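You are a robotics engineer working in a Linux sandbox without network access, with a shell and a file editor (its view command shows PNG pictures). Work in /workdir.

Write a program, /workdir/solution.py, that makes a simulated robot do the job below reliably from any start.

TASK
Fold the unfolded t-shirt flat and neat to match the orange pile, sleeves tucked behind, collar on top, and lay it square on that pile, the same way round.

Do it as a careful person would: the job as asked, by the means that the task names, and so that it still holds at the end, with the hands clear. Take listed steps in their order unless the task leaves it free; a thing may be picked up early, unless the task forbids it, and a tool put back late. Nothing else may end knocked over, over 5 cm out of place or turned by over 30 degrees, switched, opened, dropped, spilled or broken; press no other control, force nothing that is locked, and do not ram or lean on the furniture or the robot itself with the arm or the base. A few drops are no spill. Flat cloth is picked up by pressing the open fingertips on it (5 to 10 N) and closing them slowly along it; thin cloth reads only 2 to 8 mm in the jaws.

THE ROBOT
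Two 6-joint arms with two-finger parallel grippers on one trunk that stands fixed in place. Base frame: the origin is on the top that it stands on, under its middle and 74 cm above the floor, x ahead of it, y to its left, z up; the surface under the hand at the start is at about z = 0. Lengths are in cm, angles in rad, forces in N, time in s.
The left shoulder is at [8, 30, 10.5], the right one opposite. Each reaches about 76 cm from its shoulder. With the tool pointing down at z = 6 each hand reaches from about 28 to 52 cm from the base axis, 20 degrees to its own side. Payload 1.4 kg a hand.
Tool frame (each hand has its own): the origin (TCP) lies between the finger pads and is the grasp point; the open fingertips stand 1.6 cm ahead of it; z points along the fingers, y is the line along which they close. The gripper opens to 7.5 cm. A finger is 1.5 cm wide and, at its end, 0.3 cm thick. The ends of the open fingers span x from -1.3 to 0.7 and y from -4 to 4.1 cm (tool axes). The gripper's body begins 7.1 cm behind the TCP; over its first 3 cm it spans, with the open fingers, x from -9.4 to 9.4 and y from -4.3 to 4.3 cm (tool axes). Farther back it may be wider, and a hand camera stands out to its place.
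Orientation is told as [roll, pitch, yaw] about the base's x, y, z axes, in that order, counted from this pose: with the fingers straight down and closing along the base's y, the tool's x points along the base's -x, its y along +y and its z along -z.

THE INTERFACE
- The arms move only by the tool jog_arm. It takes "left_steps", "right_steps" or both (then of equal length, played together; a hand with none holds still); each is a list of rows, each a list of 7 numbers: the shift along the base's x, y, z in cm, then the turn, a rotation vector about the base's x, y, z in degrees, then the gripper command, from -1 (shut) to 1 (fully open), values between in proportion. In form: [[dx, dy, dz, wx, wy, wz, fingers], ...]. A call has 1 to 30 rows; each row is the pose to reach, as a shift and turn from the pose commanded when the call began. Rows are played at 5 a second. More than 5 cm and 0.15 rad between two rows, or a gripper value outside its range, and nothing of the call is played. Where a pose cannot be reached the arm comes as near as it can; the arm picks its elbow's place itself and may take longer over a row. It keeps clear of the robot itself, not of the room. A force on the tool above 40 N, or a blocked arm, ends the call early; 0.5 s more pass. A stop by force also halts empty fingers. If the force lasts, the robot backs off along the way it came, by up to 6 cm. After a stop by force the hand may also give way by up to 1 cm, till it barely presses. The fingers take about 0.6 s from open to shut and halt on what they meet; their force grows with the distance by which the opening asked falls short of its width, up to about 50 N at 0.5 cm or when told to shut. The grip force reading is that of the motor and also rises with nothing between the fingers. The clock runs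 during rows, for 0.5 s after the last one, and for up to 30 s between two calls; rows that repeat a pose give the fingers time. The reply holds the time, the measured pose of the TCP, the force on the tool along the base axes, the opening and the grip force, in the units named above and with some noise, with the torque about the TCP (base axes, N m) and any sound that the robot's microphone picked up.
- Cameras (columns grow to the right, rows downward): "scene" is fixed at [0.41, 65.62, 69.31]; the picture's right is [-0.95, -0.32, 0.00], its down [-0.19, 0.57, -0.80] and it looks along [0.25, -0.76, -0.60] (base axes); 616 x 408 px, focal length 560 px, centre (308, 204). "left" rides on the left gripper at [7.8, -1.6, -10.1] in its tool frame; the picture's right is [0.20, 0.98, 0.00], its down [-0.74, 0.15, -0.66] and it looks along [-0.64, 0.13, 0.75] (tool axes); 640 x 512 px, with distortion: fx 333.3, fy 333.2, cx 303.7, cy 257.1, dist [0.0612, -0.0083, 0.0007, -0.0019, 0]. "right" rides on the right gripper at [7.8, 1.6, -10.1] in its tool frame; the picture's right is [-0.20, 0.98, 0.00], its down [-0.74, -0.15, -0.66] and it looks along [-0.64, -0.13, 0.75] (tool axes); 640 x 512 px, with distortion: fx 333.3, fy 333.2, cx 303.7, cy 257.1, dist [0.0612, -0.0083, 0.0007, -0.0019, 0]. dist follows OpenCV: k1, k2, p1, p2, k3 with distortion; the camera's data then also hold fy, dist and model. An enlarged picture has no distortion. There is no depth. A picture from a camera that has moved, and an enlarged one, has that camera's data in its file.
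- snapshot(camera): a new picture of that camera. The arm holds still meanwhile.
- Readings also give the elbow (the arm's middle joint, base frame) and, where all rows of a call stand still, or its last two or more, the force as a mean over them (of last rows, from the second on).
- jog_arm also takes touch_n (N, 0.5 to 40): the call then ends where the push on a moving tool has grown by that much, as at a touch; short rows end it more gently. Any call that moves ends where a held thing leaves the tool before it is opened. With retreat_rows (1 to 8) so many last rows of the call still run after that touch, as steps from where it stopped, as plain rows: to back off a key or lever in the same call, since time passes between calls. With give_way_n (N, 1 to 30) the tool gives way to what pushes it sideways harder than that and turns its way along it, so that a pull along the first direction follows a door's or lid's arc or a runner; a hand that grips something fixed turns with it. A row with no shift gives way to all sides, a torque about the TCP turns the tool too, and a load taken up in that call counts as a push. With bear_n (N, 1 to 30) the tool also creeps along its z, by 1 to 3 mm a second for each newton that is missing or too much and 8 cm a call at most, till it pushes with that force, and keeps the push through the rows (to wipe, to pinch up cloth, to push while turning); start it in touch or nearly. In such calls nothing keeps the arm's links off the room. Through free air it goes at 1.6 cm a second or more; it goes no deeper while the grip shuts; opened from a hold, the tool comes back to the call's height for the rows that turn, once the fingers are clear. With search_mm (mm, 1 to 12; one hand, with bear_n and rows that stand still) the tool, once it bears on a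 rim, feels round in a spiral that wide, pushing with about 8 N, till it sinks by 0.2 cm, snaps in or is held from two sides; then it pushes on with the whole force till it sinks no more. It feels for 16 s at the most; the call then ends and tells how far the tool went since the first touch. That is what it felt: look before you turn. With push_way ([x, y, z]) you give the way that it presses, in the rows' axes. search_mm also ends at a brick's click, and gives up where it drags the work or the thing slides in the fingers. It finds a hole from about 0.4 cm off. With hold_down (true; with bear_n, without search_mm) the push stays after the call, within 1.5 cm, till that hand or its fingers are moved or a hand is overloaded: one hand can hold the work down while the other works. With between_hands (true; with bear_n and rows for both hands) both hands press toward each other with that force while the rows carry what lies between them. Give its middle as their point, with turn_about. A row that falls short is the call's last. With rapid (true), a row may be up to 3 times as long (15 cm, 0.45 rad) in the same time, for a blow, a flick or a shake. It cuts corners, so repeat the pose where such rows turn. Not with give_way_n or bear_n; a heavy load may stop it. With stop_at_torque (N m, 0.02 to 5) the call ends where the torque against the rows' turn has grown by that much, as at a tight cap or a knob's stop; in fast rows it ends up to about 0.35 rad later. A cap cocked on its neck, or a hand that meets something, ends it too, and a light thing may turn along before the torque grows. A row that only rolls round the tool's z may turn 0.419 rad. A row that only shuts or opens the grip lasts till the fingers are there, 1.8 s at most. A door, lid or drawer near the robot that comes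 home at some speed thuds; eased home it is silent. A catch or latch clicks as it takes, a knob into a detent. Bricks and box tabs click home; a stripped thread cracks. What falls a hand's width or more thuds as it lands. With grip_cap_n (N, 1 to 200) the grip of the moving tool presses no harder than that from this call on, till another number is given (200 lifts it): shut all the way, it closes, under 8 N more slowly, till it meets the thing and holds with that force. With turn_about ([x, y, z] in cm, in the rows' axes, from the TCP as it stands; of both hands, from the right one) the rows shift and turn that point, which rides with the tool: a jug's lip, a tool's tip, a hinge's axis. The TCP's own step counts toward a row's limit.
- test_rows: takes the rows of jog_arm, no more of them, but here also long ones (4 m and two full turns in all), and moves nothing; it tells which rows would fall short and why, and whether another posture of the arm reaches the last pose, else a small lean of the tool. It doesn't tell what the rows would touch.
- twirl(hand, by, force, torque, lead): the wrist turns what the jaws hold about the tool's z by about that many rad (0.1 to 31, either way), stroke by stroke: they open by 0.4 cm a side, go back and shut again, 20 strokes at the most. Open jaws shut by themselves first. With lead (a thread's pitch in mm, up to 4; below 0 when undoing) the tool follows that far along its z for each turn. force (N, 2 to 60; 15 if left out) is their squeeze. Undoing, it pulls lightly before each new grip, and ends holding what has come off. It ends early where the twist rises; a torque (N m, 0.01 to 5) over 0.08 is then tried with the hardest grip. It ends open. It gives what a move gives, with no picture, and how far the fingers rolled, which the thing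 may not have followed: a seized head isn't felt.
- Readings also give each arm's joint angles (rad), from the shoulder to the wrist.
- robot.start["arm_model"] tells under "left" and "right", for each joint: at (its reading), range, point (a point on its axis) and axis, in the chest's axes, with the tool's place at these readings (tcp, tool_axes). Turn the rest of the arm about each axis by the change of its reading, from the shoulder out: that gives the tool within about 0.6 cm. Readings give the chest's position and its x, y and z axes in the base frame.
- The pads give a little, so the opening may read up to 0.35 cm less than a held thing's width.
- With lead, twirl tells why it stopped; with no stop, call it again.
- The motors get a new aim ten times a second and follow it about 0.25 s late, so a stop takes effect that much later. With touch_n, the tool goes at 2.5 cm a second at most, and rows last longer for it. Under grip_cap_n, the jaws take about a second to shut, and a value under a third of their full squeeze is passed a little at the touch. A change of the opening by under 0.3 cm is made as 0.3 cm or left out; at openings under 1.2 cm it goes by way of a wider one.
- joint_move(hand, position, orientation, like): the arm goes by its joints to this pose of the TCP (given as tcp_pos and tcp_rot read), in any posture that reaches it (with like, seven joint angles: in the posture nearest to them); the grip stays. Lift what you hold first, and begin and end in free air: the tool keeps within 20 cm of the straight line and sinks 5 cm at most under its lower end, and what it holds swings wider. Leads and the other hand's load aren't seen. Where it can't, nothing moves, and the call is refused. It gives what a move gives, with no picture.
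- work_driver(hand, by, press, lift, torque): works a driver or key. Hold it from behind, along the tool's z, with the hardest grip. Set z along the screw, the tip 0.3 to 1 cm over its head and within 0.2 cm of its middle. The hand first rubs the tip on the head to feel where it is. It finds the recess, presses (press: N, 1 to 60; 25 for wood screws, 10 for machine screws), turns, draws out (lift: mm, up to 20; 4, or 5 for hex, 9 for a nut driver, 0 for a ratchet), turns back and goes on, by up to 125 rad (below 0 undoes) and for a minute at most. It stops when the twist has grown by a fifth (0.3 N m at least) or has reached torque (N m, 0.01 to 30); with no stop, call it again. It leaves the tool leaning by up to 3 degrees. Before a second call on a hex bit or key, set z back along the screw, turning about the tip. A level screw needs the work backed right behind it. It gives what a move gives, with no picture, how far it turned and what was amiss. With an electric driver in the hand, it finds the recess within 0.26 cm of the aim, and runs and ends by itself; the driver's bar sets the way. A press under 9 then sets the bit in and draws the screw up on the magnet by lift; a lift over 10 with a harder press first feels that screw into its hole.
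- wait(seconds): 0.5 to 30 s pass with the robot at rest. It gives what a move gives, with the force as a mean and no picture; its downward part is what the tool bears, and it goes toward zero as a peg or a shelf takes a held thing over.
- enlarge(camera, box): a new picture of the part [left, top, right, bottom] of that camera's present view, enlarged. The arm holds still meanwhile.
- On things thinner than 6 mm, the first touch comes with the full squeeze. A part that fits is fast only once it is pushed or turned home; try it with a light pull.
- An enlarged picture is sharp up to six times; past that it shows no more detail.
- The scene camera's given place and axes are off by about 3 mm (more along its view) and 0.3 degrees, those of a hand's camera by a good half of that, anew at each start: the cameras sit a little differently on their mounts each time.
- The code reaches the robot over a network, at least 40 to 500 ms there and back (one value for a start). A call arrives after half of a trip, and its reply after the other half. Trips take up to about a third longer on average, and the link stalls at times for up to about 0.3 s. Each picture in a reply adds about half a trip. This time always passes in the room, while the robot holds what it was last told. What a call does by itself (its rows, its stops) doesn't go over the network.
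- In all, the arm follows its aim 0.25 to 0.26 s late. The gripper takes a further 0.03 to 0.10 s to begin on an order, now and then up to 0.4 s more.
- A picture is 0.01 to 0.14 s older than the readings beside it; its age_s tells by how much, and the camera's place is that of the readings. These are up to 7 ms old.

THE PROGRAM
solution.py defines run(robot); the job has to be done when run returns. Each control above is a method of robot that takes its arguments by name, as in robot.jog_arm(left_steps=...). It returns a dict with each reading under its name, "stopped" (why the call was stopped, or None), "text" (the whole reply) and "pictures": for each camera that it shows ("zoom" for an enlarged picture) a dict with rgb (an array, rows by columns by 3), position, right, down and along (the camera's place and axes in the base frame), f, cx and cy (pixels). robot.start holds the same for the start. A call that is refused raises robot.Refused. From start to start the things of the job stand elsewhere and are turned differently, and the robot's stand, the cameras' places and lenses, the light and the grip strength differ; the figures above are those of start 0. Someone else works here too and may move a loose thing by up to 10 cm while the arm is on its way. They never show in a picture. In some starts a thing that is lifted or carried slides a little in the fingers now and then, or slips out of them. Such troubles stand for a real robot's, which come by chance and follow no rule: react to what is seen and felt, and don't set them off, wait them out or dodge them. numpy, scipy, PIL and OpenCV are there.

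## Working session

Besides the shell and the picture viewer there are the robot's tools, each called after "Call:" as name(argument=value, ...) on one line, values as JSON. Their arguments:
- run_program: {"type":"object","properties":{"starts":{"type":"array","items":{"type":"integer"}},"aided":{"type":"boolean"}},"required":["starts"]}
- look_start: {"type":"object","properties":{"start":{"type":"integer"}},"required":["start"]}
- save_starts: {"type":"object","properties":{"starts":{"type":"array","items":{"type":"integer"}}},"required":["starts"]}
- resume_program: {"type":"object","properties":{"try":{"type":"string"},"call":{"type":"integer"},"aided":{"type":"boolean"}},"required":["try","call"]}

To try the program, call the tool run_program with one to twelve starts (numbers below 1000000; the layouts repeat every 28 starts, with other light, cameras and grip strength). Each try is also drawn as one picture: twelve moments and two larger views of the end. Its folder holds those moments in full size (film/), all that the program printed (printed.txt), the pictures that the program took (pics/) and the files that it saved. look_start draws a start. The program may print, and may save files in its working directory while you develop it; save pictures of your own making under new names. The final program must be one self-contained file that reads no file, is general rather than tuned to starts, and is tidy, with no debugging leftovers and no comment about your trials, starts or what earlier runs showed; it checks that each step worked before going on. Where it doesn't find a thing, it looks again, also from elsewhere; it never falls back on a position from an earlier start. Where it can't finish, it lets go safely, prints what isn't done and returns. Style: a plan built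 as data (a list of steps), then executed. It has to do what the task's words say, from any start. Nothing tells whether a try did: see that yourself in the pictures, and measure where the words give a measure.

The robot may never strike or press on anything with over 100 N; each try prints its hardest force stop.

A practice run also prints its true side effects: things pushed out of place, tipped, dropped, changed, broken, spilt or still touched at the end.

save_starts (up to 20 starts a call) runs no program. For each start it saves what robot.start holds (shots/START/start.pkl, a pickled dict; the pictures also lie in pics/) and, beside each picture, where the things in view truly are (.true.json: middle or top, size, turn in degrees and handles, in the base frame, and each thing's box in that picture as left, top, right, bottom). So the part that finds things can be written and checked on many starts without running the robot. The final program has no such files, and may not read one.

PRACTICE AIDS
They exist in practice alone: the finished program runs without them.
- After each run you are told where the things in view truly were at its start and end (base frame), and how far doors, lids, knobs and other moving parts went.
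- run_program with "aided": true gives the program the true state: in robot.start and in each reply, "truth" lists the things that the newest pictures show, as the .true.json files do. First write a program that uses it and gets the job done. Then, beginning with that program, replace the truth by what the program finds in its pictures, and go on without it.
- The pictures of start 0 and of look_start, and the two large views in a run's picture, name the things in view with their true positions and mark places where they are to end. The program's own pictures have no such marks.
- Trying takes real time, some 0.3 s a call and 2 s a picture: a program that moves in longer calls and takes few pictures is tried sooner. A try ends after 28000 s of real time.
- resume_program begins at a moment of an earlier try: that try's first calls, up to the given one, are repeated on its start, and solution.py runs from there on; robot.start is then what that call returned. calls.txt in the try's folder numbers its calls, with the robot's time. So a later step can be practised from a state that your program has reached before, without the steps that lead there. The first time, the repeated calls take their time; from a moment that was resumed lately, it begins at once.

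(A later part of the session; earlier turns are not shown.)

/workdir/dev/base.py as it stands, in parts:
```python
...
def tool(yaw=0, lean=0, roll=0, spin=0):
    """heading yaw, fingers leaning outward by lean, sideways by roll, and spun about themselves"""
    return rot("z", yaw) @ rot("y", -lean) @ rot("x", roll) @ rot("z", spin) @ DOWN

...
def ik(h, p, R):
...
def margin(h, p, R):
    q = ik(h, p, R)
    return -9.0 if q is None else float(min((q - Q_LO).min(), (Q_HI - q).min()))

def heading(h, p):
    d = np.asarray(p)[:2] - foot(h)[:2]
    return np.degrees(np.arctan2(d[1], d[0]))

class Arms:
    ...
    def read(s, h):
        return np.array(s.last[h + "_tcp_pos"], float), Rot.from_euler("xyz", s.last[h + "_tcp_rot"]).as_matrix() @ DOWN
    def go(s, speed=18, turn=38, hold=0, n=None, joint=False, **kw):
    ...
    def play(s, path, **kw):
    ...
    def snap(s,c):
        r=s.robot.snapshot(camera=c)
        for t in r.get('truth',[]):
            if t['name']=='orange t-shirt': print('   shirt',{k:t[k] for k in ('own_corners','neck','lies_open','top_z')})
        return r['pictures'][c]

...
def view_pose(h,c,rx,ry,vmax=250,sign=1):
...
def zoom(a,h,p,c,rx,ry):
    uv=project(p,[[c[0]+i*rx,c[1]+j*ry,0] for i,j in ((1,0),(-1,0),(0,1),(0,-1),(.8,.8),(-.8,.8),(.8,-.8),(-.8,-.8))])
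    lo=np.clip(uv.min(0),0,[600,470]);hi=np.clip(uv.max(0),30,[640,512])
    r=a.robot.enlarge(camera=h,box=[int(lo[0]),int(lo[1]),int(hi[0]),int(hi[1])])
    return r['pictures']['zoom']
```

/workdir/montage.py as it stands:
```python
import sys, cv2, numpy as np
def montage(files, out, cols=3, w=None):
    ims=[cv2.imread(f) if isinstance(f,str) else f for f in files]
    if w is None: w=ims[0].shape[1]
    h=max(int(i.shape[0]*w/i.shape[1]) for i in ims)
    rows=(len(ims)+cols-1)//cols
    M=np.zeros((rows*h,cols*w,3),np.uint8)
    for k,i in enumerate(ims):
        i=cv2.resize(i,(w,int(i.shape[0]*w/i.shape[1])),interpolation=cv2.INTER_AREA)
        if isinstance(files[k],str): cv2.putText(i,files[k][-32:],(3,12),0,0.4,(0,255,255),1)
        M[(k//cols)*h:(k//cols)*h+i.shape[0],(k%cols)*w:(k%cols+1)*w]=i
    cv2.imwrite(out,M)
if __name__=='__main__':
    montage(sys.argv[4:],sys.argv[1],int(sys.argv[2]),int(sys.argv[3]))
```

Call:
resume_program(try="runs/005_start27", call=22, aided=true)

```text
start 27: the program ran to its end; ended at 45 s after 6 calls; force stops 0; side effects: none; picture: runs/007_start27/film.png
truly, at the start (base frame, cm): orange t-shirt middle [20.2, -8.1, 3.9], its own corners (two of the hem, then the upper outer ends) [[21.4, -2.8, 0.5], [22.0, -9.3, 0.6], [23.6, -16.1, 0.5], [15.0, -2.1, 0.5]], the middle of its top edge [21.6, -13.5, 4.5], 17% lying open; red napkin middle [43.3, -31.1, 2.0], its own corners [[35.5, -36.4, 2.3], [51.3, -37.0, 0.7], [51.2, -24.7, 0.5], [35.8, -24.8, 1.0]], 24% lying open; napkin tub middle [43.3, -24.5, 3.0], turned -90.0 degrees; green napkin middle [43.4, -17.8, 2.0], its own corners [[36.3, -26.6, 0.6], [50.9, -25.8, 0.6], [51.2, -12.2, 0.7], [35.4, -12.8, 0.5]], 27% lying open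; laundry tub middle [20.6, -8.0, 3.5], turned -81.0 degrees
truly, at the end (base frame, cm): orange t-shirt middle [33.7, 30.9, 2.1], its own corners (two of the hem, then the upper outer ends) [[27.3, 14.3, 0.2], [30.8, 14.9, 1.3], [40.2, 29.5, 0.1], [37.4, 19.5, 2.0]], the middle of its top edge [41.4, 42.8, 0.4], 31% lying open; laundry tub middle [20.6, -8.0, 3.5], turned -81.0 degrees; green napkin middle [43.4, -17.8, 2.0], its own corners [[36.3, -26.6, 0.6], [50.9, -25.8, 0.6], [51.2, -12.2, 0.7], [35.4, -12.8, 0.5]], 27% lying open; napkin tub middle [43.3, -24.5, 3.0], turned -90.0 degrees; red napkin middle [43.3, -31.1, 2.0], its own corners [[35.5, -36.4, 2.3], [51.3, -37.0, 0.7], [51.2, -24.7, 0.5], [35.8, -24.8, 1.0]], 24% lying open; folded orange t-shirt middle [19.0, 69.3, 3.1], turned -87.0 degrees; folded orange t-shirt middle [20.1, 69.8, 1.0], turned -90.0 degrees
t=41.3 real 0.9/2.2 left cmd [32.6 35.3 29.1] at [32.59, 35.27, 29.11] F [1.4, 2.0, 2.4] gap 7.45 0.1
   shirt {'own_corners': [[27.3, 14.3, 0.2], [30.8, 14.9, 1.3], [40.2, 29.5, 0.1], [37.4, 19.5, 2.0]], 'neck': [41.4, 42.8, 0.4], 'lies_open': 0.31, 'top_z': 7.5}
{'position': array([28.46, 32.61, 40.9 ]), 'right': array([-0.7474, -0.5483, -0.3751]), 'down': array([-0.5985,  0.8008,  0.0218]), 'along': array([ 0.2884,  0.2408, -0.9267]), 'f': 502.2, 'cx': 152.3, 'cy': 353.6, 'age_s': 0.12, 'rgb': (512, 640, 3)}
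t=44.9 real 1.5/3.6 left cmd [18.2 64.2 35.1] at [18.18, 64.03, 35.13] F [-0.8, -2.7, -2.3] gap 7.45 0.1
[{'name': 'folded orange t-shirt', 'centre': [19.0, 69.3, 3.1], 'size': [18.9, 22.9, 2.1], 'yaw': -87.0, 'tilt': 0, 'foot_top_z': [2.1, 4.2]}, {'name': 'folded orange t-shirt', 'centre': [20.1, 69.8, 1.0], 'size': [18.9, 22.9, 2.1], 'yaw': -90.0, 'tilt': 0, 'foot_top_z': [-0.2, 2.2]}]
```

```bash
cd /workdir; d=$(ls -d runs/* | tail -1); ls $d/pics; python3 montage.py /tmp/m.png 2 800 $(ls $d/pics/*.png | tail -5)
```

```text
031_left.json
031_left.png
032_zoom.json
032_zoom.png
034_left.json
034_left.png
035_zoom.json
035_zoom.png
```

View /tmp/m.png

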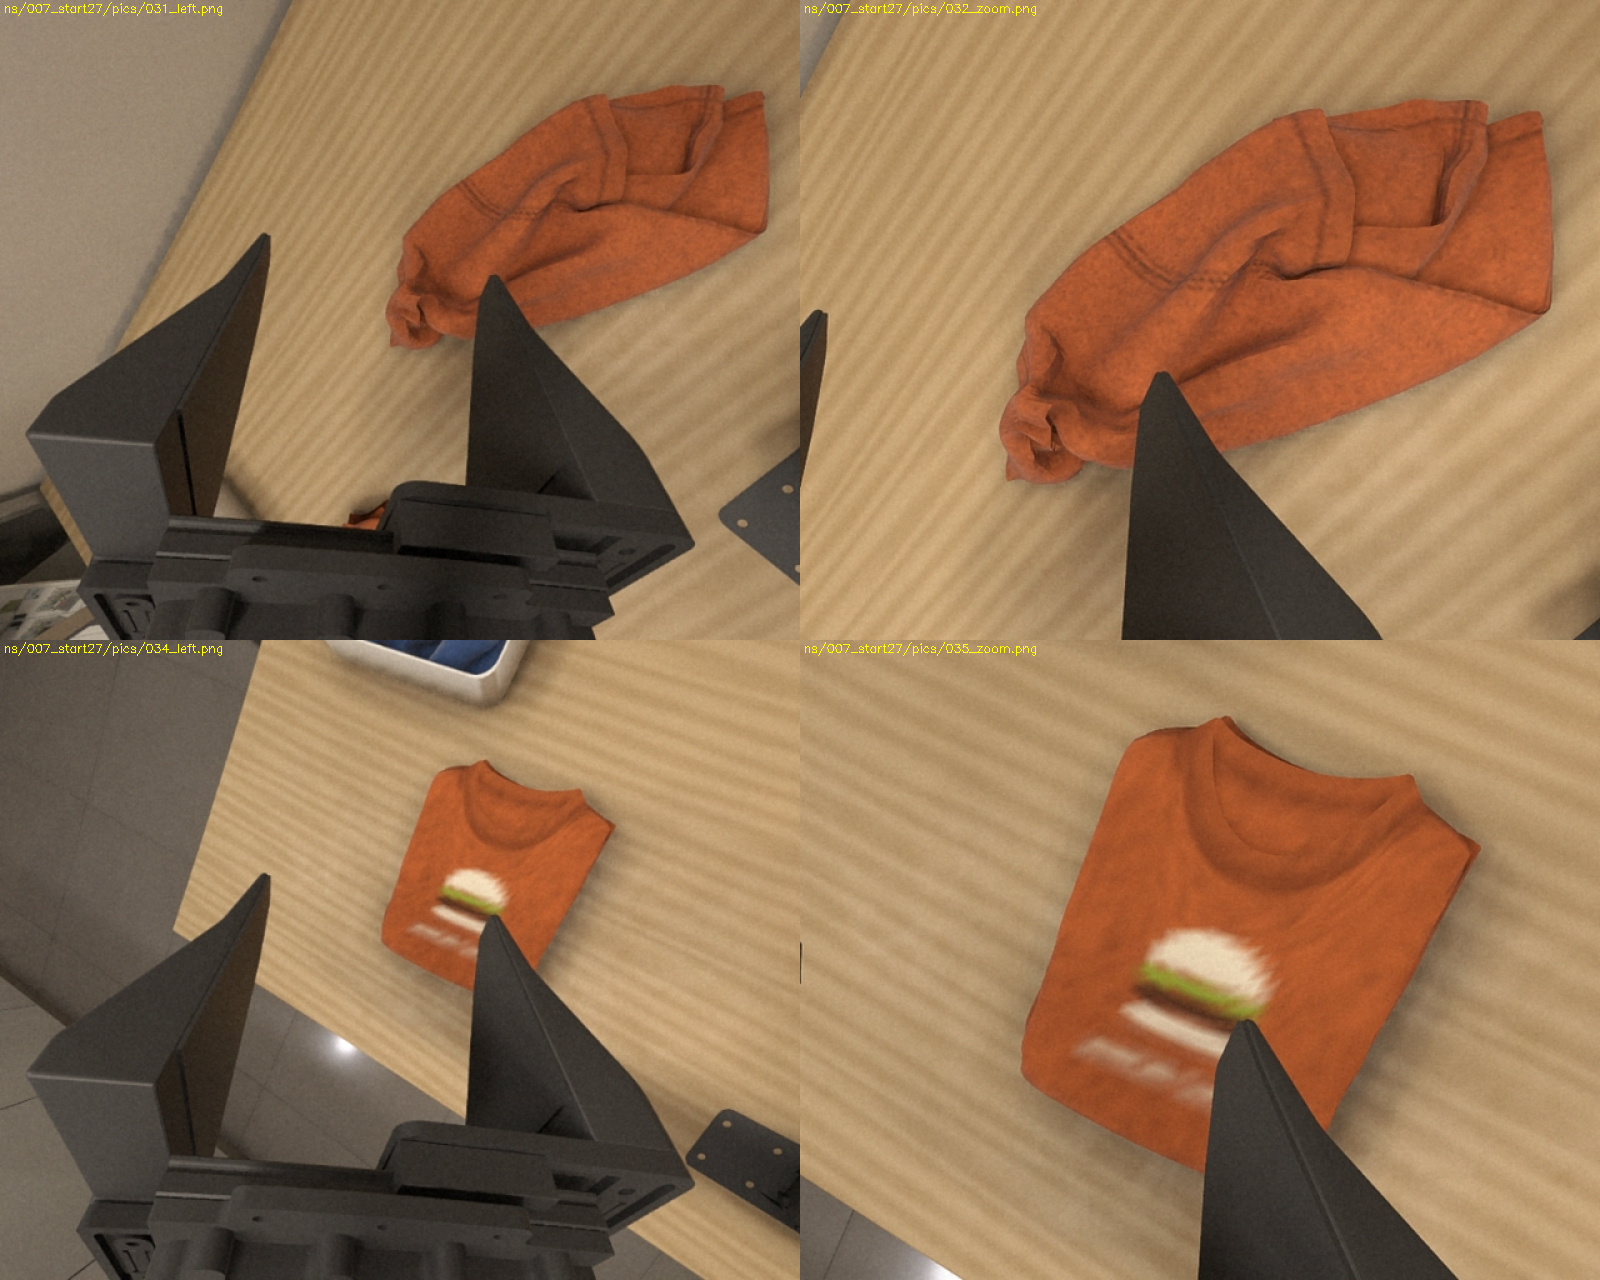

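```bash
cd /workdir; cat >> dev/base.py <<'E'
def truth(a,c='scene'):
    r=a.robot.snapshot(camera=c)
    for t in r.get('truth',[]):
        if t['name']=='orange t-shirt':
            print('   shirt',{k:t[k] for k in ('own_corners','neck','lies_open','top_z')});return t
def pinch(a,h,p,R,gap=4.0,force=6):
    g=gap/3.75-1
    tip=R[:,2]*1.6
    a.go(**{h:(np.r_[p[:2],9]-tip,R,g)},joint=True)
    a.go(**{h:(np.r_[p[:2],1.0]-tip,R,g)},speed=10)
    a.snap(h)
    P=a.cmd[h][0]
    a.play({h:[(P,R,g)]*5+[(P,R,-1)]*2},bear_n=force,push_way=[0,0,-1])
    a.cmd[h]=a.read(h)
    a.snap(h)
E
cat dev/base.py > solution.py; cat >> solution.py <<'E'

def run(robot):
    a=Arms(robot)
    L='left';Rr='right'
    p=np.array([27.6,15.3])
    pinch(a,L,p,tool(-35,15,0,35),gap=3.5)
    a.go(left=([30,14,25],tool(-35,40)))
    truth(a)
    a.go(left=([38,10,60],tool(-32,100)),right=([18,-18,30],tool(50,50)),joint=True,hold=8)
    truth(a);a.snap(Rr)
    a.go(right=([18,-18,20],tool(50,30)),joint=True)
    a.snap(Rr)
E
```

```text
(no output)
```

Call:
resume_program(try="runs/005_start27", call=22, aided=true)

```text
start 27: the program ran to its end; ended at 54 s after 12 calls; force stops 0; side effects: class tee is still touched; picture: runs/008_start27/film.png
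truly, at the start (base frame, cm): orange t-shirt middle [20.2, -8.1, 3.9], its own corners (two of the hem, then the upper outer ends) [[21.4, -2.8, 0.5], [22.0, -9.3, 0.6], [23.6, -16.1, 0.5], [15.0, -2.1, 0.5]], the middle of its top edge [21.6, -13.5, 4.5], 17% lying open; red napkin middle [43.3, -31.1, 2.0], its own corners [[35.5, -36.4, 2.3], [51.3, -37.0, 0.7], [51.2, -24.7, 0.5], [35.8, -24.8, 1.0]], 24% lying open; napkin tub middle [43.3, -24.5, 3.0], turned -90.0 degrees; green napkin middle [43.4, -17.8, 2.0], its own corners [[36.3, -26.6, 0.6], [50.9, -25.8, 0.6], [51.2, -12.2, 0.7], [35.4, -12.8, 0.5]], 27% lying open; laundry tub middle [20.6, -8.0, 3.5], turned -81.0 degrees
truly, at the end (base frame, cm): orange t-shirt middle [38.1, 8.3, 27.2], its own corners (two of the hem, then the upper outer ends) [[38.1, 7.8, 56.3], [31.4, 6.0, 28.4], [41.5, 10.8, 5.8], [45.0, 4.1, 22.4]], the middle of its top edge [34.6, 10.9, 11.1], 12% lying open; laundry tub middle [20.6, -8.0, 3.5], turned -81.0 degrees; green napkin middle [43.4, -17.8, 2.0], its own corners [[36.3, -26.6, 0.6], [50.9, -25.8, 0.6], [51.2, -12.2, 0.7], [35.4, -12.8, 0.5]], 27% lying open; napkin tub middle [43.3, -24.5, 3.0], turned -90.0 degrees; red napkin middle [43.3, -31.1, 2.0], its own corners [[35.5, -36.4, 2.3], [51.3, -37.0, 0.7], [51.2, -24.7, 0.5], [35.8, -24.8, 1.0]], 24% lying open
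t=43.1 real 1.9/4.0 left cmd [27.3 15.5 10.5] at [27.19, 15.49, 10.66] F [2.3, -0.8, 1.8] gap 3.46 0.1
t=44.6 real 2.6/1.5 left cmd [27.3 15.5  2.5] at [27.18, 15.47, 2.7] F [0.4, 0.0, 1.8] gap 3.46 0.1
   shirt {'own_corners': [[27.3, 14.3, 0.2], [30.8, 14.9, 1.3], [40.2, 29.5, 0.1], [37.4, 19.5, 2.0]], 'neck': [41.4, 42.8, 0.4], 'lies_open': 0.31, 'top_z': 7.5}
t=47.3 real 9.3/2.7 left cmd [27.3 15.5  2.5] at [27.18, 15.47, 1.57] F [-0.1, -0.2, 7.6] gap 0.18 50.0
   shirt {'own_corners': [[27.6, 14.1, 0.0], [31.2, 14.7, 1.3], [40.2, 29.5, 0.1], [37.6, 19.4, 2.0]], 'neck': [41.1, 42.8, 0.5], 'lies_open': 0.31, 'top_z': 7.3}
t=49.4 real 8.1/2.1 left cmd [30. 14. 25.] at [30.02, 14.07, 24.67] F [-2.3, 1.5, -5.2] gap 0.18 49.8
   shirt {'own_corners': [[30.5, 12.1, 24.3], [36.8, 8.2, 0.2], [40.5, 28.9, 0.1], [42.1, 18.1, 0.4]], 'neck': [37.6, 42.5, 1.7], 'lies_open': 0.35, 'top_z': 25.6}
t=52.4 real 8.6/3.0 left cmd [38. 10. 60.] at [38.5, 9.59, 54.36] F [2.2, -1.3, 3.2] gap 0.18 49.5
t=52.4 real 8.6/3.0 right cmd [ 18. -18.  30.] at [19.15, -17.91, 28.8] F [4.0, -5.1, 2.9] gap 7.49 0.0
   >> ['the right forearm leant on something, up to 44 N', 'hardest press of base, trunk or arm so far: 43 N', 'stops so far: 1', 'stopped in row 12 (right hand): the arm was blocked (forearm on something outside); the commanded pose is now the measured one']
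stopped: stopped in row 12 (right hand): the arm was blocked (forearm on something outside); the commanded pose is now the measured one
   shirt {'own_corners': [[38.1, 7.8, 56.6], [31.4, 6.6, 28.6], [41.2, 11.9, 6.1], [44.7, 4.5, 22.5]], 'neck': [34.1, 11.6, 11.4], 'lies_open': 0.12, 'top_z': 57.9}
   shirt {'own_corners': [[38.1, 7.8, 56.6], [31.5, 6.0, 28.6], [41.6, 11.6, 6.1], [45.0, 4.5, 22.5]], 'neck': [34.5, 11.0, 11.3], 'lies_open': 0.12, 'top_z': 57.9}
t=53.4 real 2.1/1.0 right cmd [ 18. -18.  20.] at [19.36, -17.99, 28.23] F [3.1, -3.7, -1.1] gap 7.49 0.0
   >> ['the right forearm leant on something, up to 36 N', 'hardest press of base, trunk or arm so far: 43 N', 'stops so far: 2', 'stopped in row 2 (right hand): the arm was blocked (forearm on something outside); the commanded pose is now the measured one']
stopped: stopped in row 2 (right hand): the arm was blocked (forearm on something outside); the commanded pose is now the measured one
   shirt {'own_corners': [[38.1, 7.8, 56.3], [31.5, 5.8, 28.3], [41.7, 10.7, 5.9], [45.2, 4.2, 22.4]], 'neck': [34.7, 10.7, 11.1], 'lies_open': 0.12, 'top_z': 57.7}
```

```bash
cd /workdir; d=$(ls -d runs/* | tail -1); head -8 $d/printed.txt; python3 montage.py /tmp/m.png 3 540 $(ls $d/pics/*.png | tail -6)
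```

```text
t=43.1 real 1.9/4.0 left cmd [27.3 15.5 10.5] at [27.19, 15.49, 10.66] F [2.3, -0.8, 1.8] gap 3.46 0.1
t=44.6 real 2.6/1.5 left cmd [27.3 15.5  2.5] at [27.18, 15.47, 2.7] F [0.4, 0.0, 1.8] gap 3.46 0.1
   shirt {'own_corners': [[27.3, 14.3, 0.2], [30.8, 14.9, 1.3], [40.2, 29.5, 0.1], [37.4, 19.5, 2.0]], 'neck': [41.4, 42.8, 0.4], 'lies_open': 0.31, 'top_z': 7.5}
t=47.3 real 9.3/2.7 left cmd [27.3 15.5  2.5] at [27.18, 15.47, 1.57] F [-0.1, -0.2, 7.6] gap 0.18 50.0
   shirt {'own_corners': [[27.6, 14.1, 0.0], [31.2, 14.7, 1.3], [40.2, 29.5, 0.1], [37.6, 19.4, 2.0]], 'neck': [41.1, 42.8, 0.5], 'lies_open': 0.31, 'top_z': 7.3}
t=49.4 real 8.1/2.1 left cmd [30. 14. 25.] at [30.02, 14.07, 24.67] F [-2.3, 1.5, -5.2] gap 0.18 49.8
   shirt {'own_corners': [[30.5, 12.1, 24.3], [36.8, 8.2, 0.2], [40.5, 28.9, 0.1], [42.1, 18.1, 0.4]], 'neck': [37.6, 42.5, 1.7], 'lies_open': 0.35, 'top_z': 25.6}
t=52.4 real 8.6/3.0 left cmd [38. 10. 60.] at [38.5, 9.59, 54.36] F [2.2, -1.3, 3.2] gap 0.18 49.5
```

View /tmp/m.png

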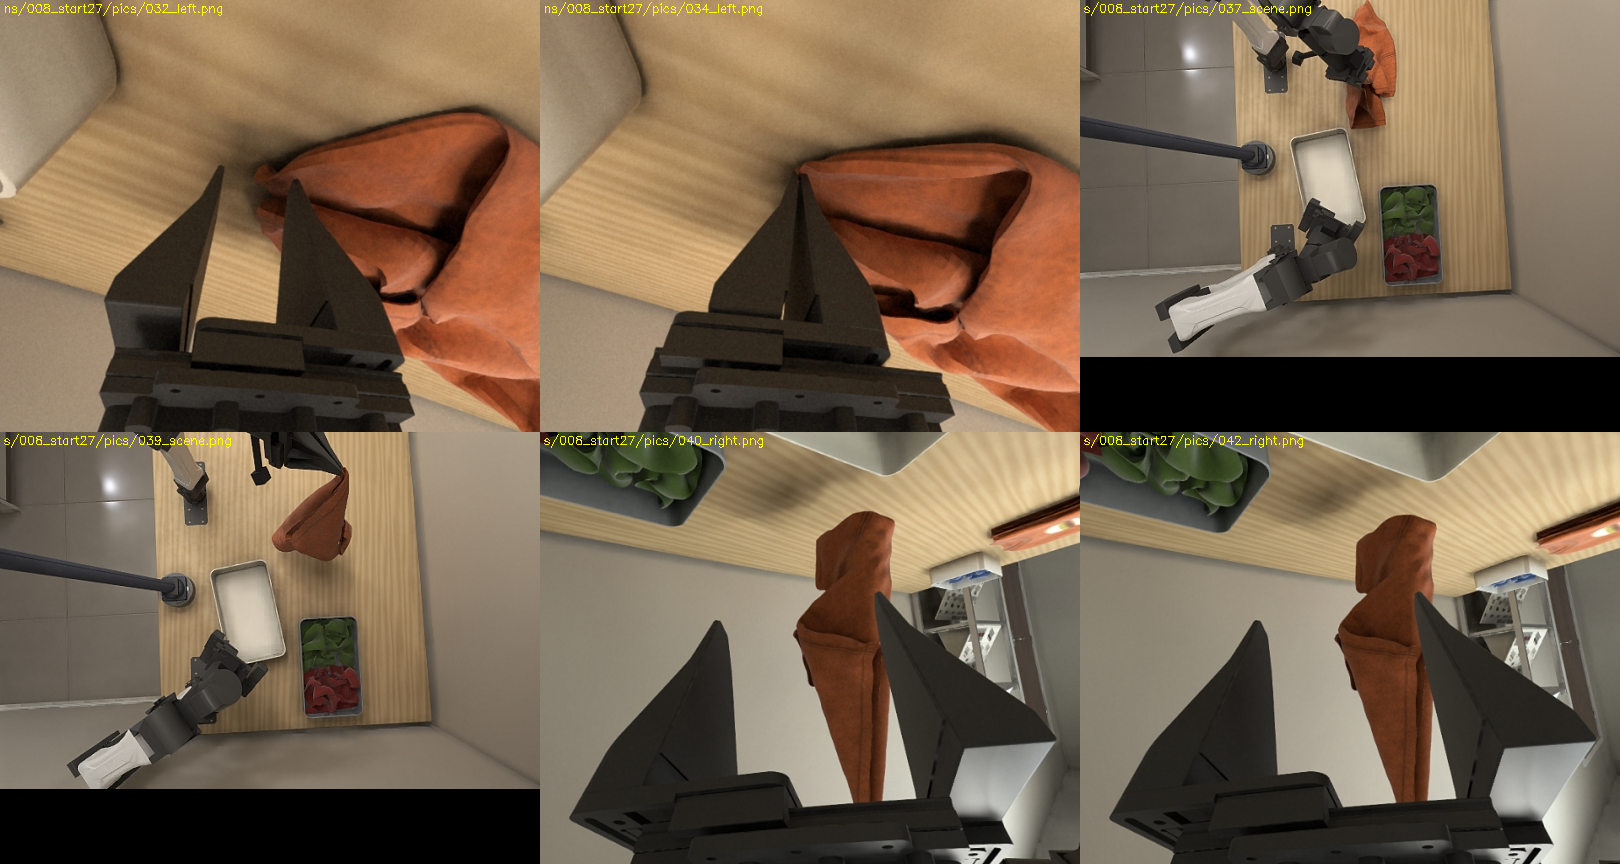

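```bash
cd /workdir; cat dev/base.py > solution.py; cat >> solution.py <<'E'

def run(robot):
    a=Arms(robot)
    L='left';Rr='right'
    a.go(right=([24,-17,30],tool(36,50)),left=([44,14,60],tool(-25,100)),joint=True,hold=10)
    t=truth(a)
    B=np.array(t['own_corners'][1])+[0,0,0.5]
    R=tool(heading(Rr,B),70)
    a.go(right=(B-R[:,2]*8,R),joint=True)
    t=truth(a);a.snap(Rr)
    B=np.array(t['own_corners'][1])+[0,0,0.5]
    a.go(right=(B+R[:,2]*0.5,R))
    a.snap(Rr)
    a.go(right=(B+R[:,2]*0.5,R,-1),n=1)
    a.snap(Rr)
    a.go(left=([40,32,50],tool(0,80)),right=([42,4,50],tool(43,80)),hold=5)
    truth(a)
    a.go(left=([58,32,30],tool(0,60)),right=([58,4,30],tool(33,70)),speed=25)
    a.go(left=([54,32,20],tool(0,50)),right=([54,4,20],tool(33,60)),speed=25)
    truth(a)
    a.go(left=([34,32,5],tool(0,35)),right=([34,4,5],tool(40,40)),speed=15)
    truth(a)
    a.go(left=([20,42,4],tool(0,25)),right=([22,14,4],tool(60,40)),speed=15)
    truth(a)
    a.go(left=([20,42,4],tool(0,25),1),right=([22,14,4],tool(60,40),1),n=1)
    a.go(left=([20,42,16],tool(0,25),1),right=([22,14,16],tool(60,40),1))
    c=np.array([40,22.])
    a.go(right=([32,-20,25],tool(20,40)),joint=True)
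    a.go(left=view_pose(L,c,24,26,vmax=220),joint=True,hold=2)
    p=a.snap(L);zoom(a,L,p,c,24,26)
E
```

```text
(no output)
```

Call:
resume_program(try="runs/008_start27", call=34, aided=true)

```text
start 27: the program crashed; ended at 54 s after 0 calls; force stops 0; side effects: class tee is still touched; picture: runs/009_start27/film.png
truly, at the start (base frame, cm): orange t-shirt middle [20.2, -8.1, 3.9], its own corners (two of the hem, then the upper outer ends) [[21.4, -2.8, 0.5], [22.0, -9.3, 0.6], [23.6, -16.1, 0.5], [15.0, -2.1, 0.5]], the middle of its top edge [21.6, -13.5, 4.5], 17% lying open; red napkin middle [43.3, -31.1, 2.0], its own corners [[35.5, -36.4, 2.3], [51.3, -37.0, 0.7], [51.2, -24.7, 0.5], [35.8, -24.8, 1.0]], 24% lying open; napkin tub middle [43.3, -24.5, 3.0], turned -90.0 degrees; green napkin middle [43.4, -17.8, 2.0], its own corners [[36.3, -26.6, 0.6], [50.9, -25.8, 0.6], [51.2, -12.2, 0.7], [35.4, -12.8, 0.5]], 27% lying open; laundry tub middle [20.6, -8.0, 3.5], turned -81.0 degrees
truly, at the end (base frame, cm): orange t-shirt middle [38.1, 8.3, 27.2], its own corners (two of the hem, then the upper outer ends) [[38.1, 7.8, 56.3], [31.4, 6.0, 28.4], [41.5, 10.8, 5.8], [45.0, 4.1, 22.4]], the middle of its top edge [34.6, 10.9, 11.1], 12% lying open; laundry tub middle [20.6, -8.0, 3.5], turned -81.0 degrees; green napkin middle [43.4, -17.8, 2.0], its own corners [[36.3, -26.6, 0.6], [50.9, -25.8, 0.6], [51.2, -12.2, 0.7], [35.4, -12.8, 0.5]], 27% lying open; napkin tub middle [43.3, -24.5, 3.0], turned -90.0 degrees; red napkin middle [43.3, -31.1, 2.0], its own corners [[35.5, -36.4, 2.3], [51.3, -37.0, 0.7], [51.2, -24.7, 0.5], [35.8, -24.8, 1.0]], 24% lying open
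UNREACH left [44, 14, 60] None
Traceback (most recent call last):
  File "solution.py", line 156, in run
    a.go(right=([24,-17,30],tool(36,50)),left=([44,14,60],tool(-25,100)),joint=True,hold=10)
    ~~~~^^^^^^^^^^^^^^^^^^^^^^^^^^^^^^^^^^^^^^^^^^^^^^^^^^^^^^^^^^^^^^^^^^^^^^^^^^^^^^^^^^^^
  File "solution.py", line 72, in go
    S = [fn[h](t) for t in np.linspace(0, 1, 11)]
         ~~~~~^^^
  File "solution.py", line 68, in <lambda>
    fn[h] = lambda t, h=h, q0=q0, q1=q1: fk(h, q0 + t * (q1 - q0))
                                                         ~~~^~~~
TypeError: unsupported operand type(s) for -: 'NoneType' and 'float'
```

```bash
cd /workdir; d=$(ls -d runs/* | tail -1); head -12 $d/printed.txt; python3 montage.py /tmp/m.png 4 450 $(ls $d/pics/*.png | tail -11)
```

```text
UNREACH left [44, 14, 60] None
Traceback (most recent call last):
  File "solution.py", line 156, in run
    a.go(right=([24,-17,30],tool(36,50)),left=([44,14,60],tool(-25,100)),joint=True,hold=10)
    ~~~~^^^^^^^^^^^^^^^^^^^^^^^^^^^^^^^^^^^^^^^^^^^^^^^^^^^^^^^^^^^^^^^^^^^^^^^^^^^^^^^^^^^^
  File "solution.py", line 72, in go
    S = [fn[h](t) for t in np.linspace(0, 1, 11)]
         ~~~~~^^^
```

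View /tmp/m.png

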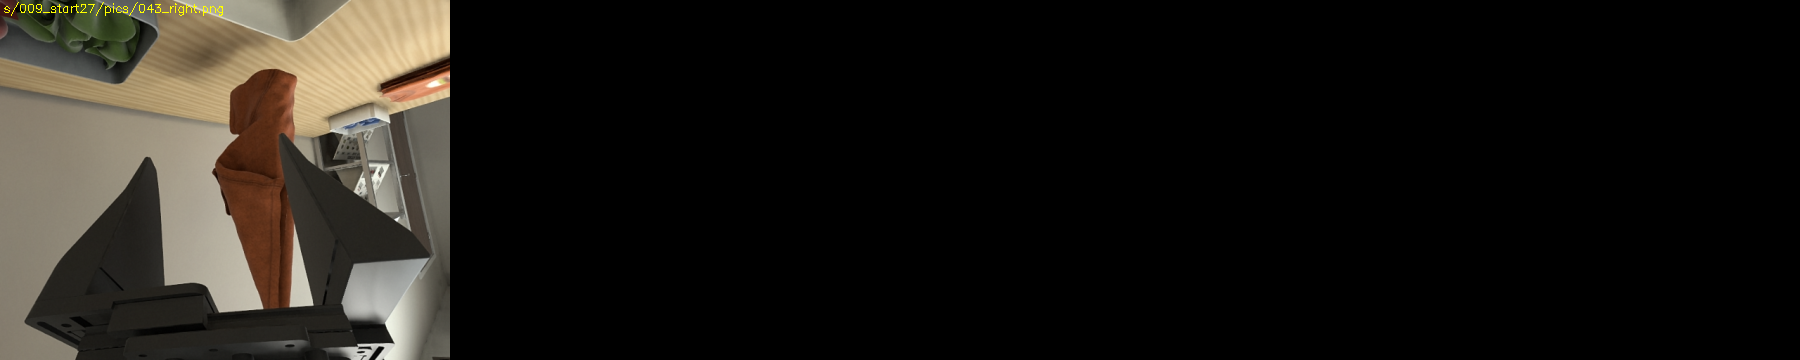

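```bash
cd /workdir; cat >> dev/base.py <<'E'
def aim(h,p,lean=0,spin=0,roll=0,slack=0.06):
    hd=heading(h,p)
    for d in sorted(range(-90,140,3),key=abs):
        R=tool(hd,lean+d,roll,spin)
        if margin(h,p,R)>slack: return np.array(p,float),R
    print('NO AIM',h,p)
E
python3 - <<'E'
import sys; sys.path.insert(0,'dev')
from base import *
rs=range(10,80,5)
print('z\\r',*[f'{r:>8}' for r in rs])
for z in (2,10,20,30,40,45,50,55,60,65):
    row=[]
    for r in rs:
        ok=[l for l in range(-30,140,2) if margin('left',[6+r,30,z],tool(0,l))>.04 and abs(ik('left',[6+r,30,z],tool(0,l))[0])<.1]
        row.append(f'{min(ok)}..{max(ok)}' if ok else '-')
    print(f'{z:3}',*[f'{s:>8}' for s in row])
E
cat dev/base.py > solution.py; cat >> solution.py <<'E'

def run(robot):
    a=Arms(robot)
    L='left';Rr='right'
    a.go(right=([24,-17,30],tool(36,50)),left=aim(L,[43,14,54],90),joint=True,hold=10)
    t=truth(a)
    B=np.array(t['own_corners'][1])+[0,0,0.5]
    R=tool(heading(Rr,B),70)
    a.go(right=(B-R[:,2]*8,R),joint=True)
    t=truth(a);a.snap(Rr)
    B=np.array(t['own_corners'][1])+[0,0,0.5]
    a.go(right=(B+R[:,2]*0.5,R))
    a.snap(Rr)
    a.go(right=(B+R[:,2]*0.5,R,-1),n=1)
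    a.snap(Rr)
    a.go(left=aim(L,[40,32,46],80),right=aim(Rr,[42,4,46],80),hold=5)
    truth(a)
    a.go(left=aim(L,[58,32,30],60),right=aim(Rr,[58,4,30],60),speed=24)
    a.go(left=aim(L,[54,32,20],50),right=aim(Rr,[54,4,20],50),speed=24)
    truth(a)
    a.go(left=aim(L,[34,32,5],30),right=aim(Rr,[34,4,5],30),speed=15)
    truth(a)
    a.go(left=aim(L,[20,44,4],20),right=aim(Rr,[22,16,4],30),speed=15)
    truth(a)
    a.go(left=(*a.cmd[L],1),right=(*a.cmd[Rr],1),n=1)
    a.go(left=aim(L,[20,44,16],20),right=aim(Rr,[22,16,16],30))
    c=np.array([40,22.])
    a.go(right=([32,-20,25],tool(20,40)),joint=True)
    a.go(left=view_pose(L,c,24,26,vmax=220),joint=True,hold=2)
    p=a.snap(L);zoom(a,L,p,c,24,26)
E
```

```text
z\r       10       15       20       25       30       35       40       45       50       55       60       65       70       75
  2  -30..38  -30..48  -30..52  -30..56  -26..64  -18..78  -10..80   -2..84    8..88   20..92   32..98  44..104  56..118  72..114
 10  -24..48  -24..58  -20..68  -16..76  -12..78   -6..90    0..92    8..94   16..96  28..100  38..106  50..112  62..122  78..122
 20   28..50   16..72   10..84  10..100  10..100  12..108  16..108  22..108  30..110  40..112  50..116  60..122  72..134  88..128
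 30        -   42..74  36..104  32..124  32..128  32..124  36..122  40..122  48..122  56..124  64..128  74..134  86..138 106..124
 40        -   60..74  56..138  52..138  52..138  52..138  56..136  60..134  66..136  74..138  82..138  92..138 106..138        -
 45        -  70..138  66..138  62..138  62..138  64..138  66..138  72..138  76..138  84..138  92..138 102..138        -        -
 50        - 136..138  74..138  72..138  72..138  74..138  78..138  82..138  88..138  94..138 102..138 116..138        -        -
 55        - 136..138  86..138  84..138  84..138  86..138  90..138  92..138  98..138 104..138 116..138        -        -        -
 60        - 136..138  98..138  96..138  96..138  98..138 100..138 104..138 110..138 118..138        -        -        -        -
 65        - 136..138 110..138 108..138 108..138 110..138 112..138 118..138 124..138        -        -        -        -        -
```

Call:
resume_program(try="runs/008_start27", call=34, aided=true)

```text
start 27: the program ran to its end; ended at 82 s after 24 calls; force stops 0; side effects: none; picture: runs/010_start27/film.png
truly, at the start (base frame, cm): orange t-shirt middle [20.2, -8.1, 3.9], its own corners (two of the hem, then the upper outer ends) [[21.4, -2.8, 0.5], [22.0, -9.3, 0.6], [23.6, -16.1, 0.5], [15.0, -2.1, 0.5]], the middle of its top edge [21.6, -13.5, 4.5], 17% lying open; red napkin middle [43.3, -31.1, 2.0], its own corners [[35.5, -36.4, 2.3], [51.3, -37.0, 0.7], [51.2, -24.7, 0.5], [35.8, -24.8, 1.0]], 24% lying open; napkin tub middle [43.3, -24.5, 3.0], turned -90.0 degrees; green napkin middle [43.4, -17.8, 2.0], its own corners [[36.3, -26.6, 0.6], [50.9, -25.8, 0.6], [51.2, -12.2, 0.7], [35.4, -12.8, 0.5]], 27% lying open; laundry tub middle [20.6,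 -8.0, 3.5], turned -81.0 degrees
truly, at the end (base frame, cm): orange t-shirt middle [38.9, 26.2, 1.0], its own corners (two of the hem, then the upper outer ends) [[19.1, 41.8, 0.2], [20.9, 14.3, 1.5], [46.3, 8.0, 0.1], [41.2, 40.9, 0.1]], the middle of its top edge [39.7, 20.4, 0.2], 61% lying open; green napkin middle [43.4, -17.8, 2.0], its own corners [[36.3, -26.6, 0.6], [50.9, -25.8, 0.6], [51.2, -12.2, 0.7], [35.4, -12.8, 0.5]], 27% lying open; napkin tub middle [43.3, -24.5, 3.0], turned -90.0 degrees; red napkin middle [43.3, -31.1, 2.0], its own corners [[35.5, -36.4, 2.3], [51.3, -37.0, 0.7], [51.2, -24.7, 0.5], [35.8, -24.8, 1.0]], 24% lying open; laundry tub middle [20.3, -7.8, 3.5], turned -80.0 degrees
.17] F [-4.4, -1.1, -2.7] gap 0.18 50.5
t=67.8 real 5.4/1.4 right cmd [54.  4. 20.] at [53.82, 4.1, 19.97] F [-7.8, -6.2, -4.7] gap 0.32 50.1
   >> ['hardest press of base, trunk or arm so far: 43 N', 'stops so far: 2']
   shirt {'own_corners': [[55.1, 31.5, 20.5], [53.5, 3.2, 20.3], [50.9, 1.7, 0.3], [52.7, 32.1, 0.4]], 'neck': [47.4, 14.3, 0.2], 'lies_open': 0.3, 'top_z': 22.2}
t=70.3 real 10.2/2.5 left cmd [34. 32.  5.] at [34.06, 31.95, 5.3] F [2.5, -0.7, 0.4] gap 0.18 50.3
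t=70.3 real 10.2/2.5 right cmd [34.  4.  5.] at [33.99, 4.08, 4.98] F [-1.5, -3.8, -0.7] gap 0.32 49.5
   >> ['hardest press of base, trunk or arm so far: 43 N', 'stops so far: 2']
   shirt {'own_corners': [[35.2, 31.9, 4.4], [34.2, 2.8, 5.8], [50.4, 1.4, 0.1], [51.8, 32.8, 0.1]], 'neck': [46.6, 14.1, 0.2], 'lies_open': 0.51, 'top_z': 6.8}
t=72.2 real 9.6/1.9 left cmd [20. 44.  4.] at [22.2, 41.87, 4.36] F [0.4, -0.8, -0.7] gap 0.18 49.6
t=72.2 real 9.6/1.9 right cmd [22. 16.  4.] at [23.66, 14.55, 4.21] F [0.3, -0.5, -0.5] gap 0.32 49.8
   >> ["left hand out of reach, approached as far as the arm can: row 6 (row 6: the arm would meet the robot's body; short by 0.3 cm and 0.017 rad)", 'hardest press of base, trunk or arm so far: 43 N', 'stops so far: 2']
   shirt {'own_corners': [[22.9, 43.4, 2.9], [24.2, 13.2, 4.8], [46.3, 8.0, 0.1], [41.2, 40.9, 0.1]], 'neck': [39.7, 20.6, 0.2], 'lies_open': 0.55, 'top_z': 5.8}
t=73.4 real 4.8/1.2 left cmd [20. 44.  4.] at [22.23, 41.97, 4.35] F [-1.5, 0.2, -0.3] gap 7.49 0.1
t=73.4 real 4.8/1.2 right cmd [22. 16.  4.] at [23.61, 14.41, 4.17] F [-1.0, -2.6, -0.6] gap 7.49 0.1
   >> ['hardest press of base, trunk or arm so far: 43 N', 'stops so far: 2']
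t=74.8 real 4.2/1.4 left cmd [20. 44. 16.] at [22.19, 41.93, 16.33] F [-0.6, -1.0, -3.2] gap 7.49 0.0
t=74.8 real 4.2/1.4 right cmd [22. 16. 16.] at [23.62, 14.29, 16.17] F [-1.0, -5.4, -3.4] gap 7.49 0.1
   >> ['hardest press of base, trunk or arm so far: 43 N', 'stops so far: 2']
t=78.1 real 1.5/3.3 right cmd [ 32. -20.  25.] at [33.63, -21.65, 25.11] F [2.1, 1.1, 3.5] gap 7.49 0.1
   >> ['hardest press of base, trunk or arm so far: 43 N', 'stops so far: 2']
t=81.8 real 1.6/3.7 left cmd [40.4 25.  32.4] at [42.59, 23.04, 32.79] F [-0.5, -0.1, -2.5] gap 7.49 0.1
   >> ['hardest press of base, trunk or arm so far: 43 N', 'stops so far: 2']
   shirt {'own_corners': [[19.1, 41.8, 0.2], [20.9, 14.3, 1.5], [46.3, 8.0, 0.1], [41.2, 40.9, 0.1]], 'neck': [39.7, 20.4, 0.2], 'lies_open': 0.61, 'top_z': 4.6}
```

```bash
cd /workdir; d=$(ls -d runs/* | tail -1); head -12 $d/printed.txt; python3 montage.py /tmp/m.png 4 450 $(ls $d/pics/*.png | tail -11)
```

```text
t=56.5 real 9.5/3.0 left cmd [43. 14. 54.] at [42.89, 14.05, 53.8] F [0.9, 0.1, 2.0] gap 0.18 49.6
t=56.5 real 9.5/3.0 right cmd [ 24. -17.  30.] at [23.9, -16.94, 29.87] F [0.4, -2.0, -2.0] gap 7.49 0.0
   >> ['hardest press of base, trunk or arm so far: 43 N', 'stops so far: 2']
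   shirt {'own_corners': [[42.8, 12.6, 56.1], [35.3, 9.8, 28.4], [44.9, 14.3, 5.4], [49.1, 8.8, 21.9]], 'neck': [38.3, 13.9, 10.9], 'lies_open': 0.12, 'top_z': 57.5}
t=58.5 real 6.0/2.0 right cmd [30.8  3.7 31.6] at [30.79, 3.78, 31.55] F [-2.6, -2.9, -2.6] gap 7.49 0.1
   >> ['hardest press of base, trunk or arm so far: 43 N', 'stops so far: 2']
   shirt {'own_corners': [[42.8, 12.6, 56.1], [36.9, 10.0, 28.0], [47.4, 16.0, 5.7], [51.0, 10.4, 22.2]], 'neck': [40.6, 14.8, 10.7], 'lies_open': 0.12, 'top_z': 57.5}
   shirt {'own_corners': [[42.8, 12.6, 56.1], [36.8, 10.0, 28.0], [47.2, 15.9, 5.7], [50.9, 10.3, 22.2]], 'neck': [40.4, 14.8, 10.7], 'lies_open': 0.12, 'top_z': 57.5}
t=59.9 real 3.5/1.4 right cmd [37.2 10.4 28.3] at [36.98, 10.39, 28.28] F [-3.9, -4.0, -4.5] gap 7.49 0.2
   >> ['hardest press of base, trunk or arm so far: 43 N', 'stops so far: 2']
   shirt {'own_corners': [[42.8, 12.6, 56.1], [37.0, 10.0, 28.0], [47.4, 16.1, 5.7], [51.2, 10.7, 22.2]], 'neck': [40.5, 14.7, 10.7], 'lies_open': 0.11, 'top_z': 57.5}
t=61.7 real 5.7/1.8 right cmd [37.2 10.4 28.3] at [37.02, 10.37, 28.23] F [1.0, 1.9, 1.6] gap 0.32 50.0
```

View /tmp/m.png

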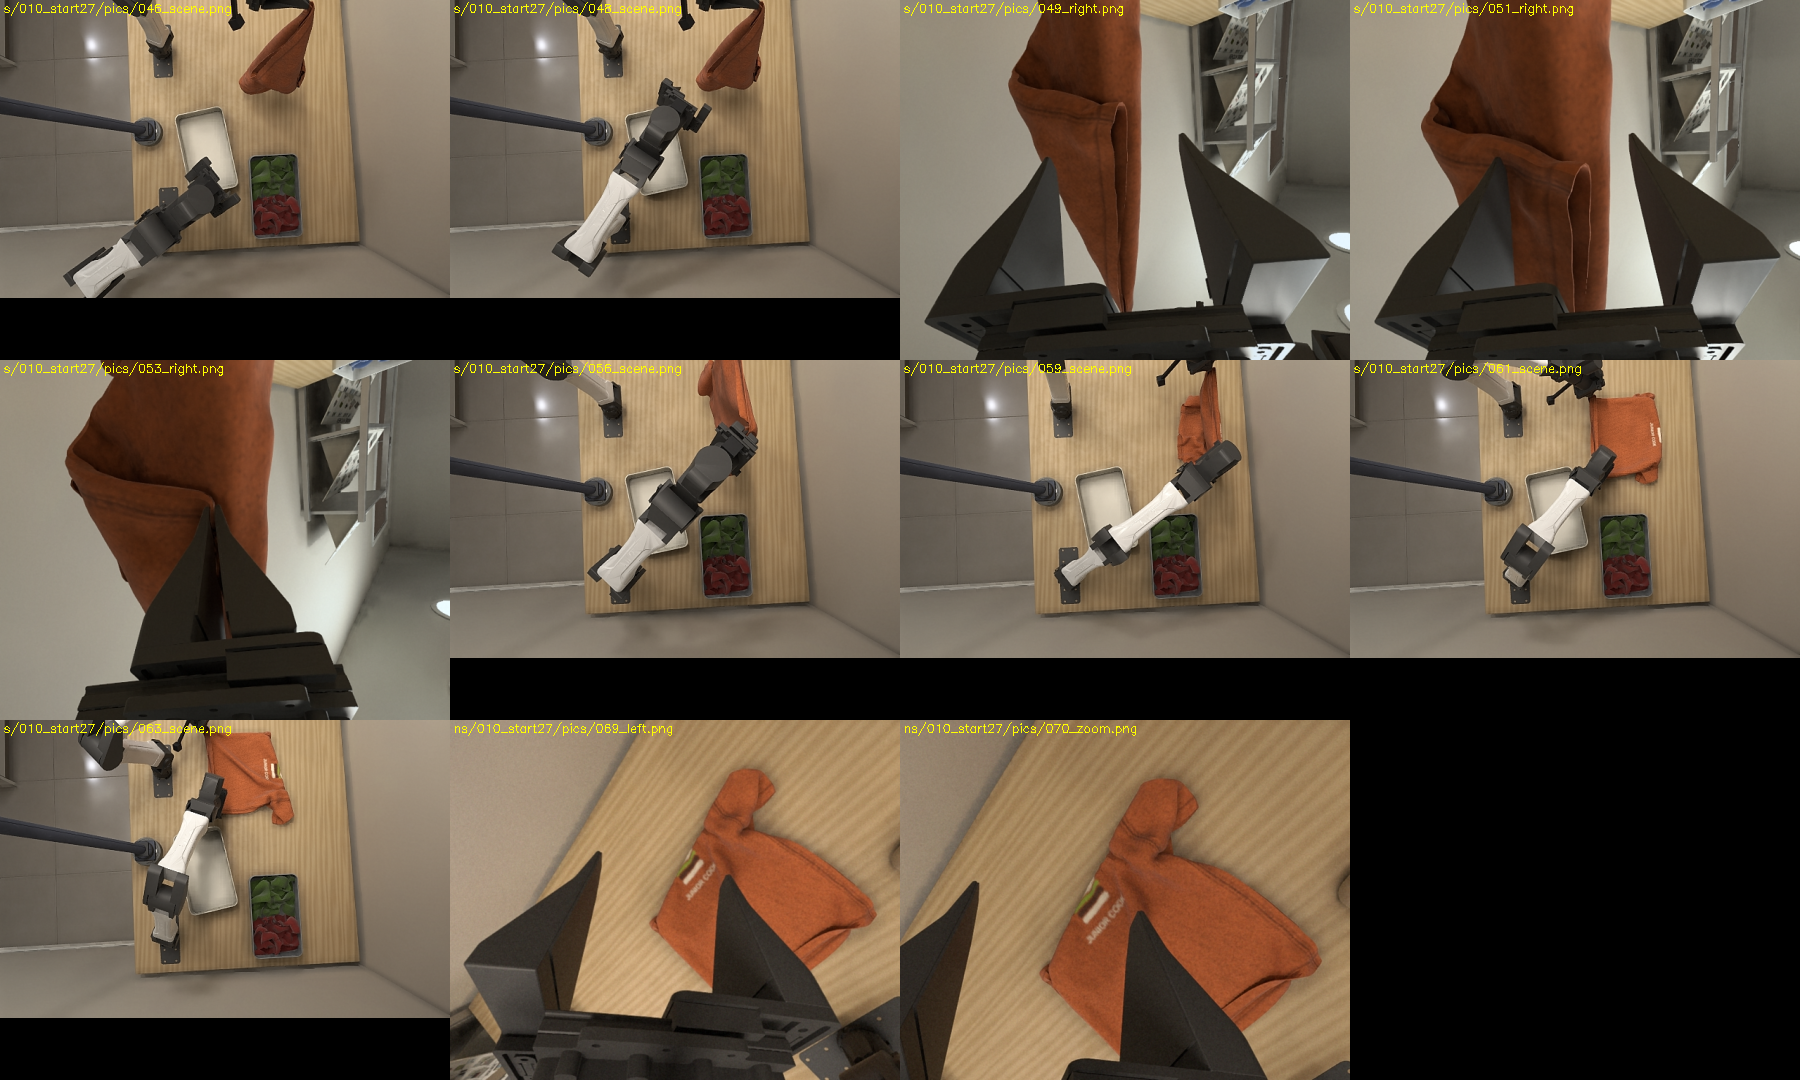

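```bash
cd /workdir
cat dev/base.py > solution.py; cat >> solution.py <<'E'

def run(robot):
    a=Arms(robot)
    L='left';Rr='right'
    log=[]
    def shot(h):
        r=robot.snapshot(camera=h)
        p=r['pictures'][h]
        log.append(dict(hand=h,pic={k:v for k,v in p.items() if k!='rgb'},truth=r['truth'],q=a.last[h+'_joint angles'],cmd=a.cmd[h],read=a.read(h)))
    a.go(left=aim(L,[38,30,28],30),right=aim(Rr,[38,-26,28],30))
    P=[view_pose(L,np.array(c,float),r,r,sign=s) for c,r,s in [((30,-10),25,1),((30,-10),25,-1),((30,0),22,1),((35,-5),30,1),((30,70),25,1),((30,70),25,-1),((32,75),22,1)]]
    P+=[aim(L,p,l,s) for p,l,s in [((22,52,20),10,0),((28,60,18),10,0),((25,50,30),40,0),((30,45,14),10,50),((35,45,14),10,80),((40,50,12),10,90),((35,10,15),10,0),((38,5,18),20,-30),((42,8,14),20,-60),((30,12,28),40,0),((45,15,12),15,-70),((28,18,14),10,0)]]
    for p in P:
        a.go(left=p,joint=True,hold=1,speed=22);shot(L)
    a.go(left=aim(L,[38,35,28],30),joint=True)
    P=[aim(Rr,p,l,s) for p,l,s in [((30,-18,28),35,0),((32,-12,28),35,30),((34,-18,28),35,60),((36,-8,28),50,0),((36,0,22),30,0),((36,0,22),60,0),((40,0,18),20,70),((40,-2,20),20,-70)]]
    P+=[view_pose(Rr,np.array(c,float),r,r,sign=s) for c,r,s in [((32,-5),25,1),((32,-5),25,-1)]]
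    for p in P:
        a.go(right=p,joint=True,hold=1,speed=22);shot(Rr)
    pickle.dump(log,open('log.pkl','wb'))
E
```

```text
(no output)
```

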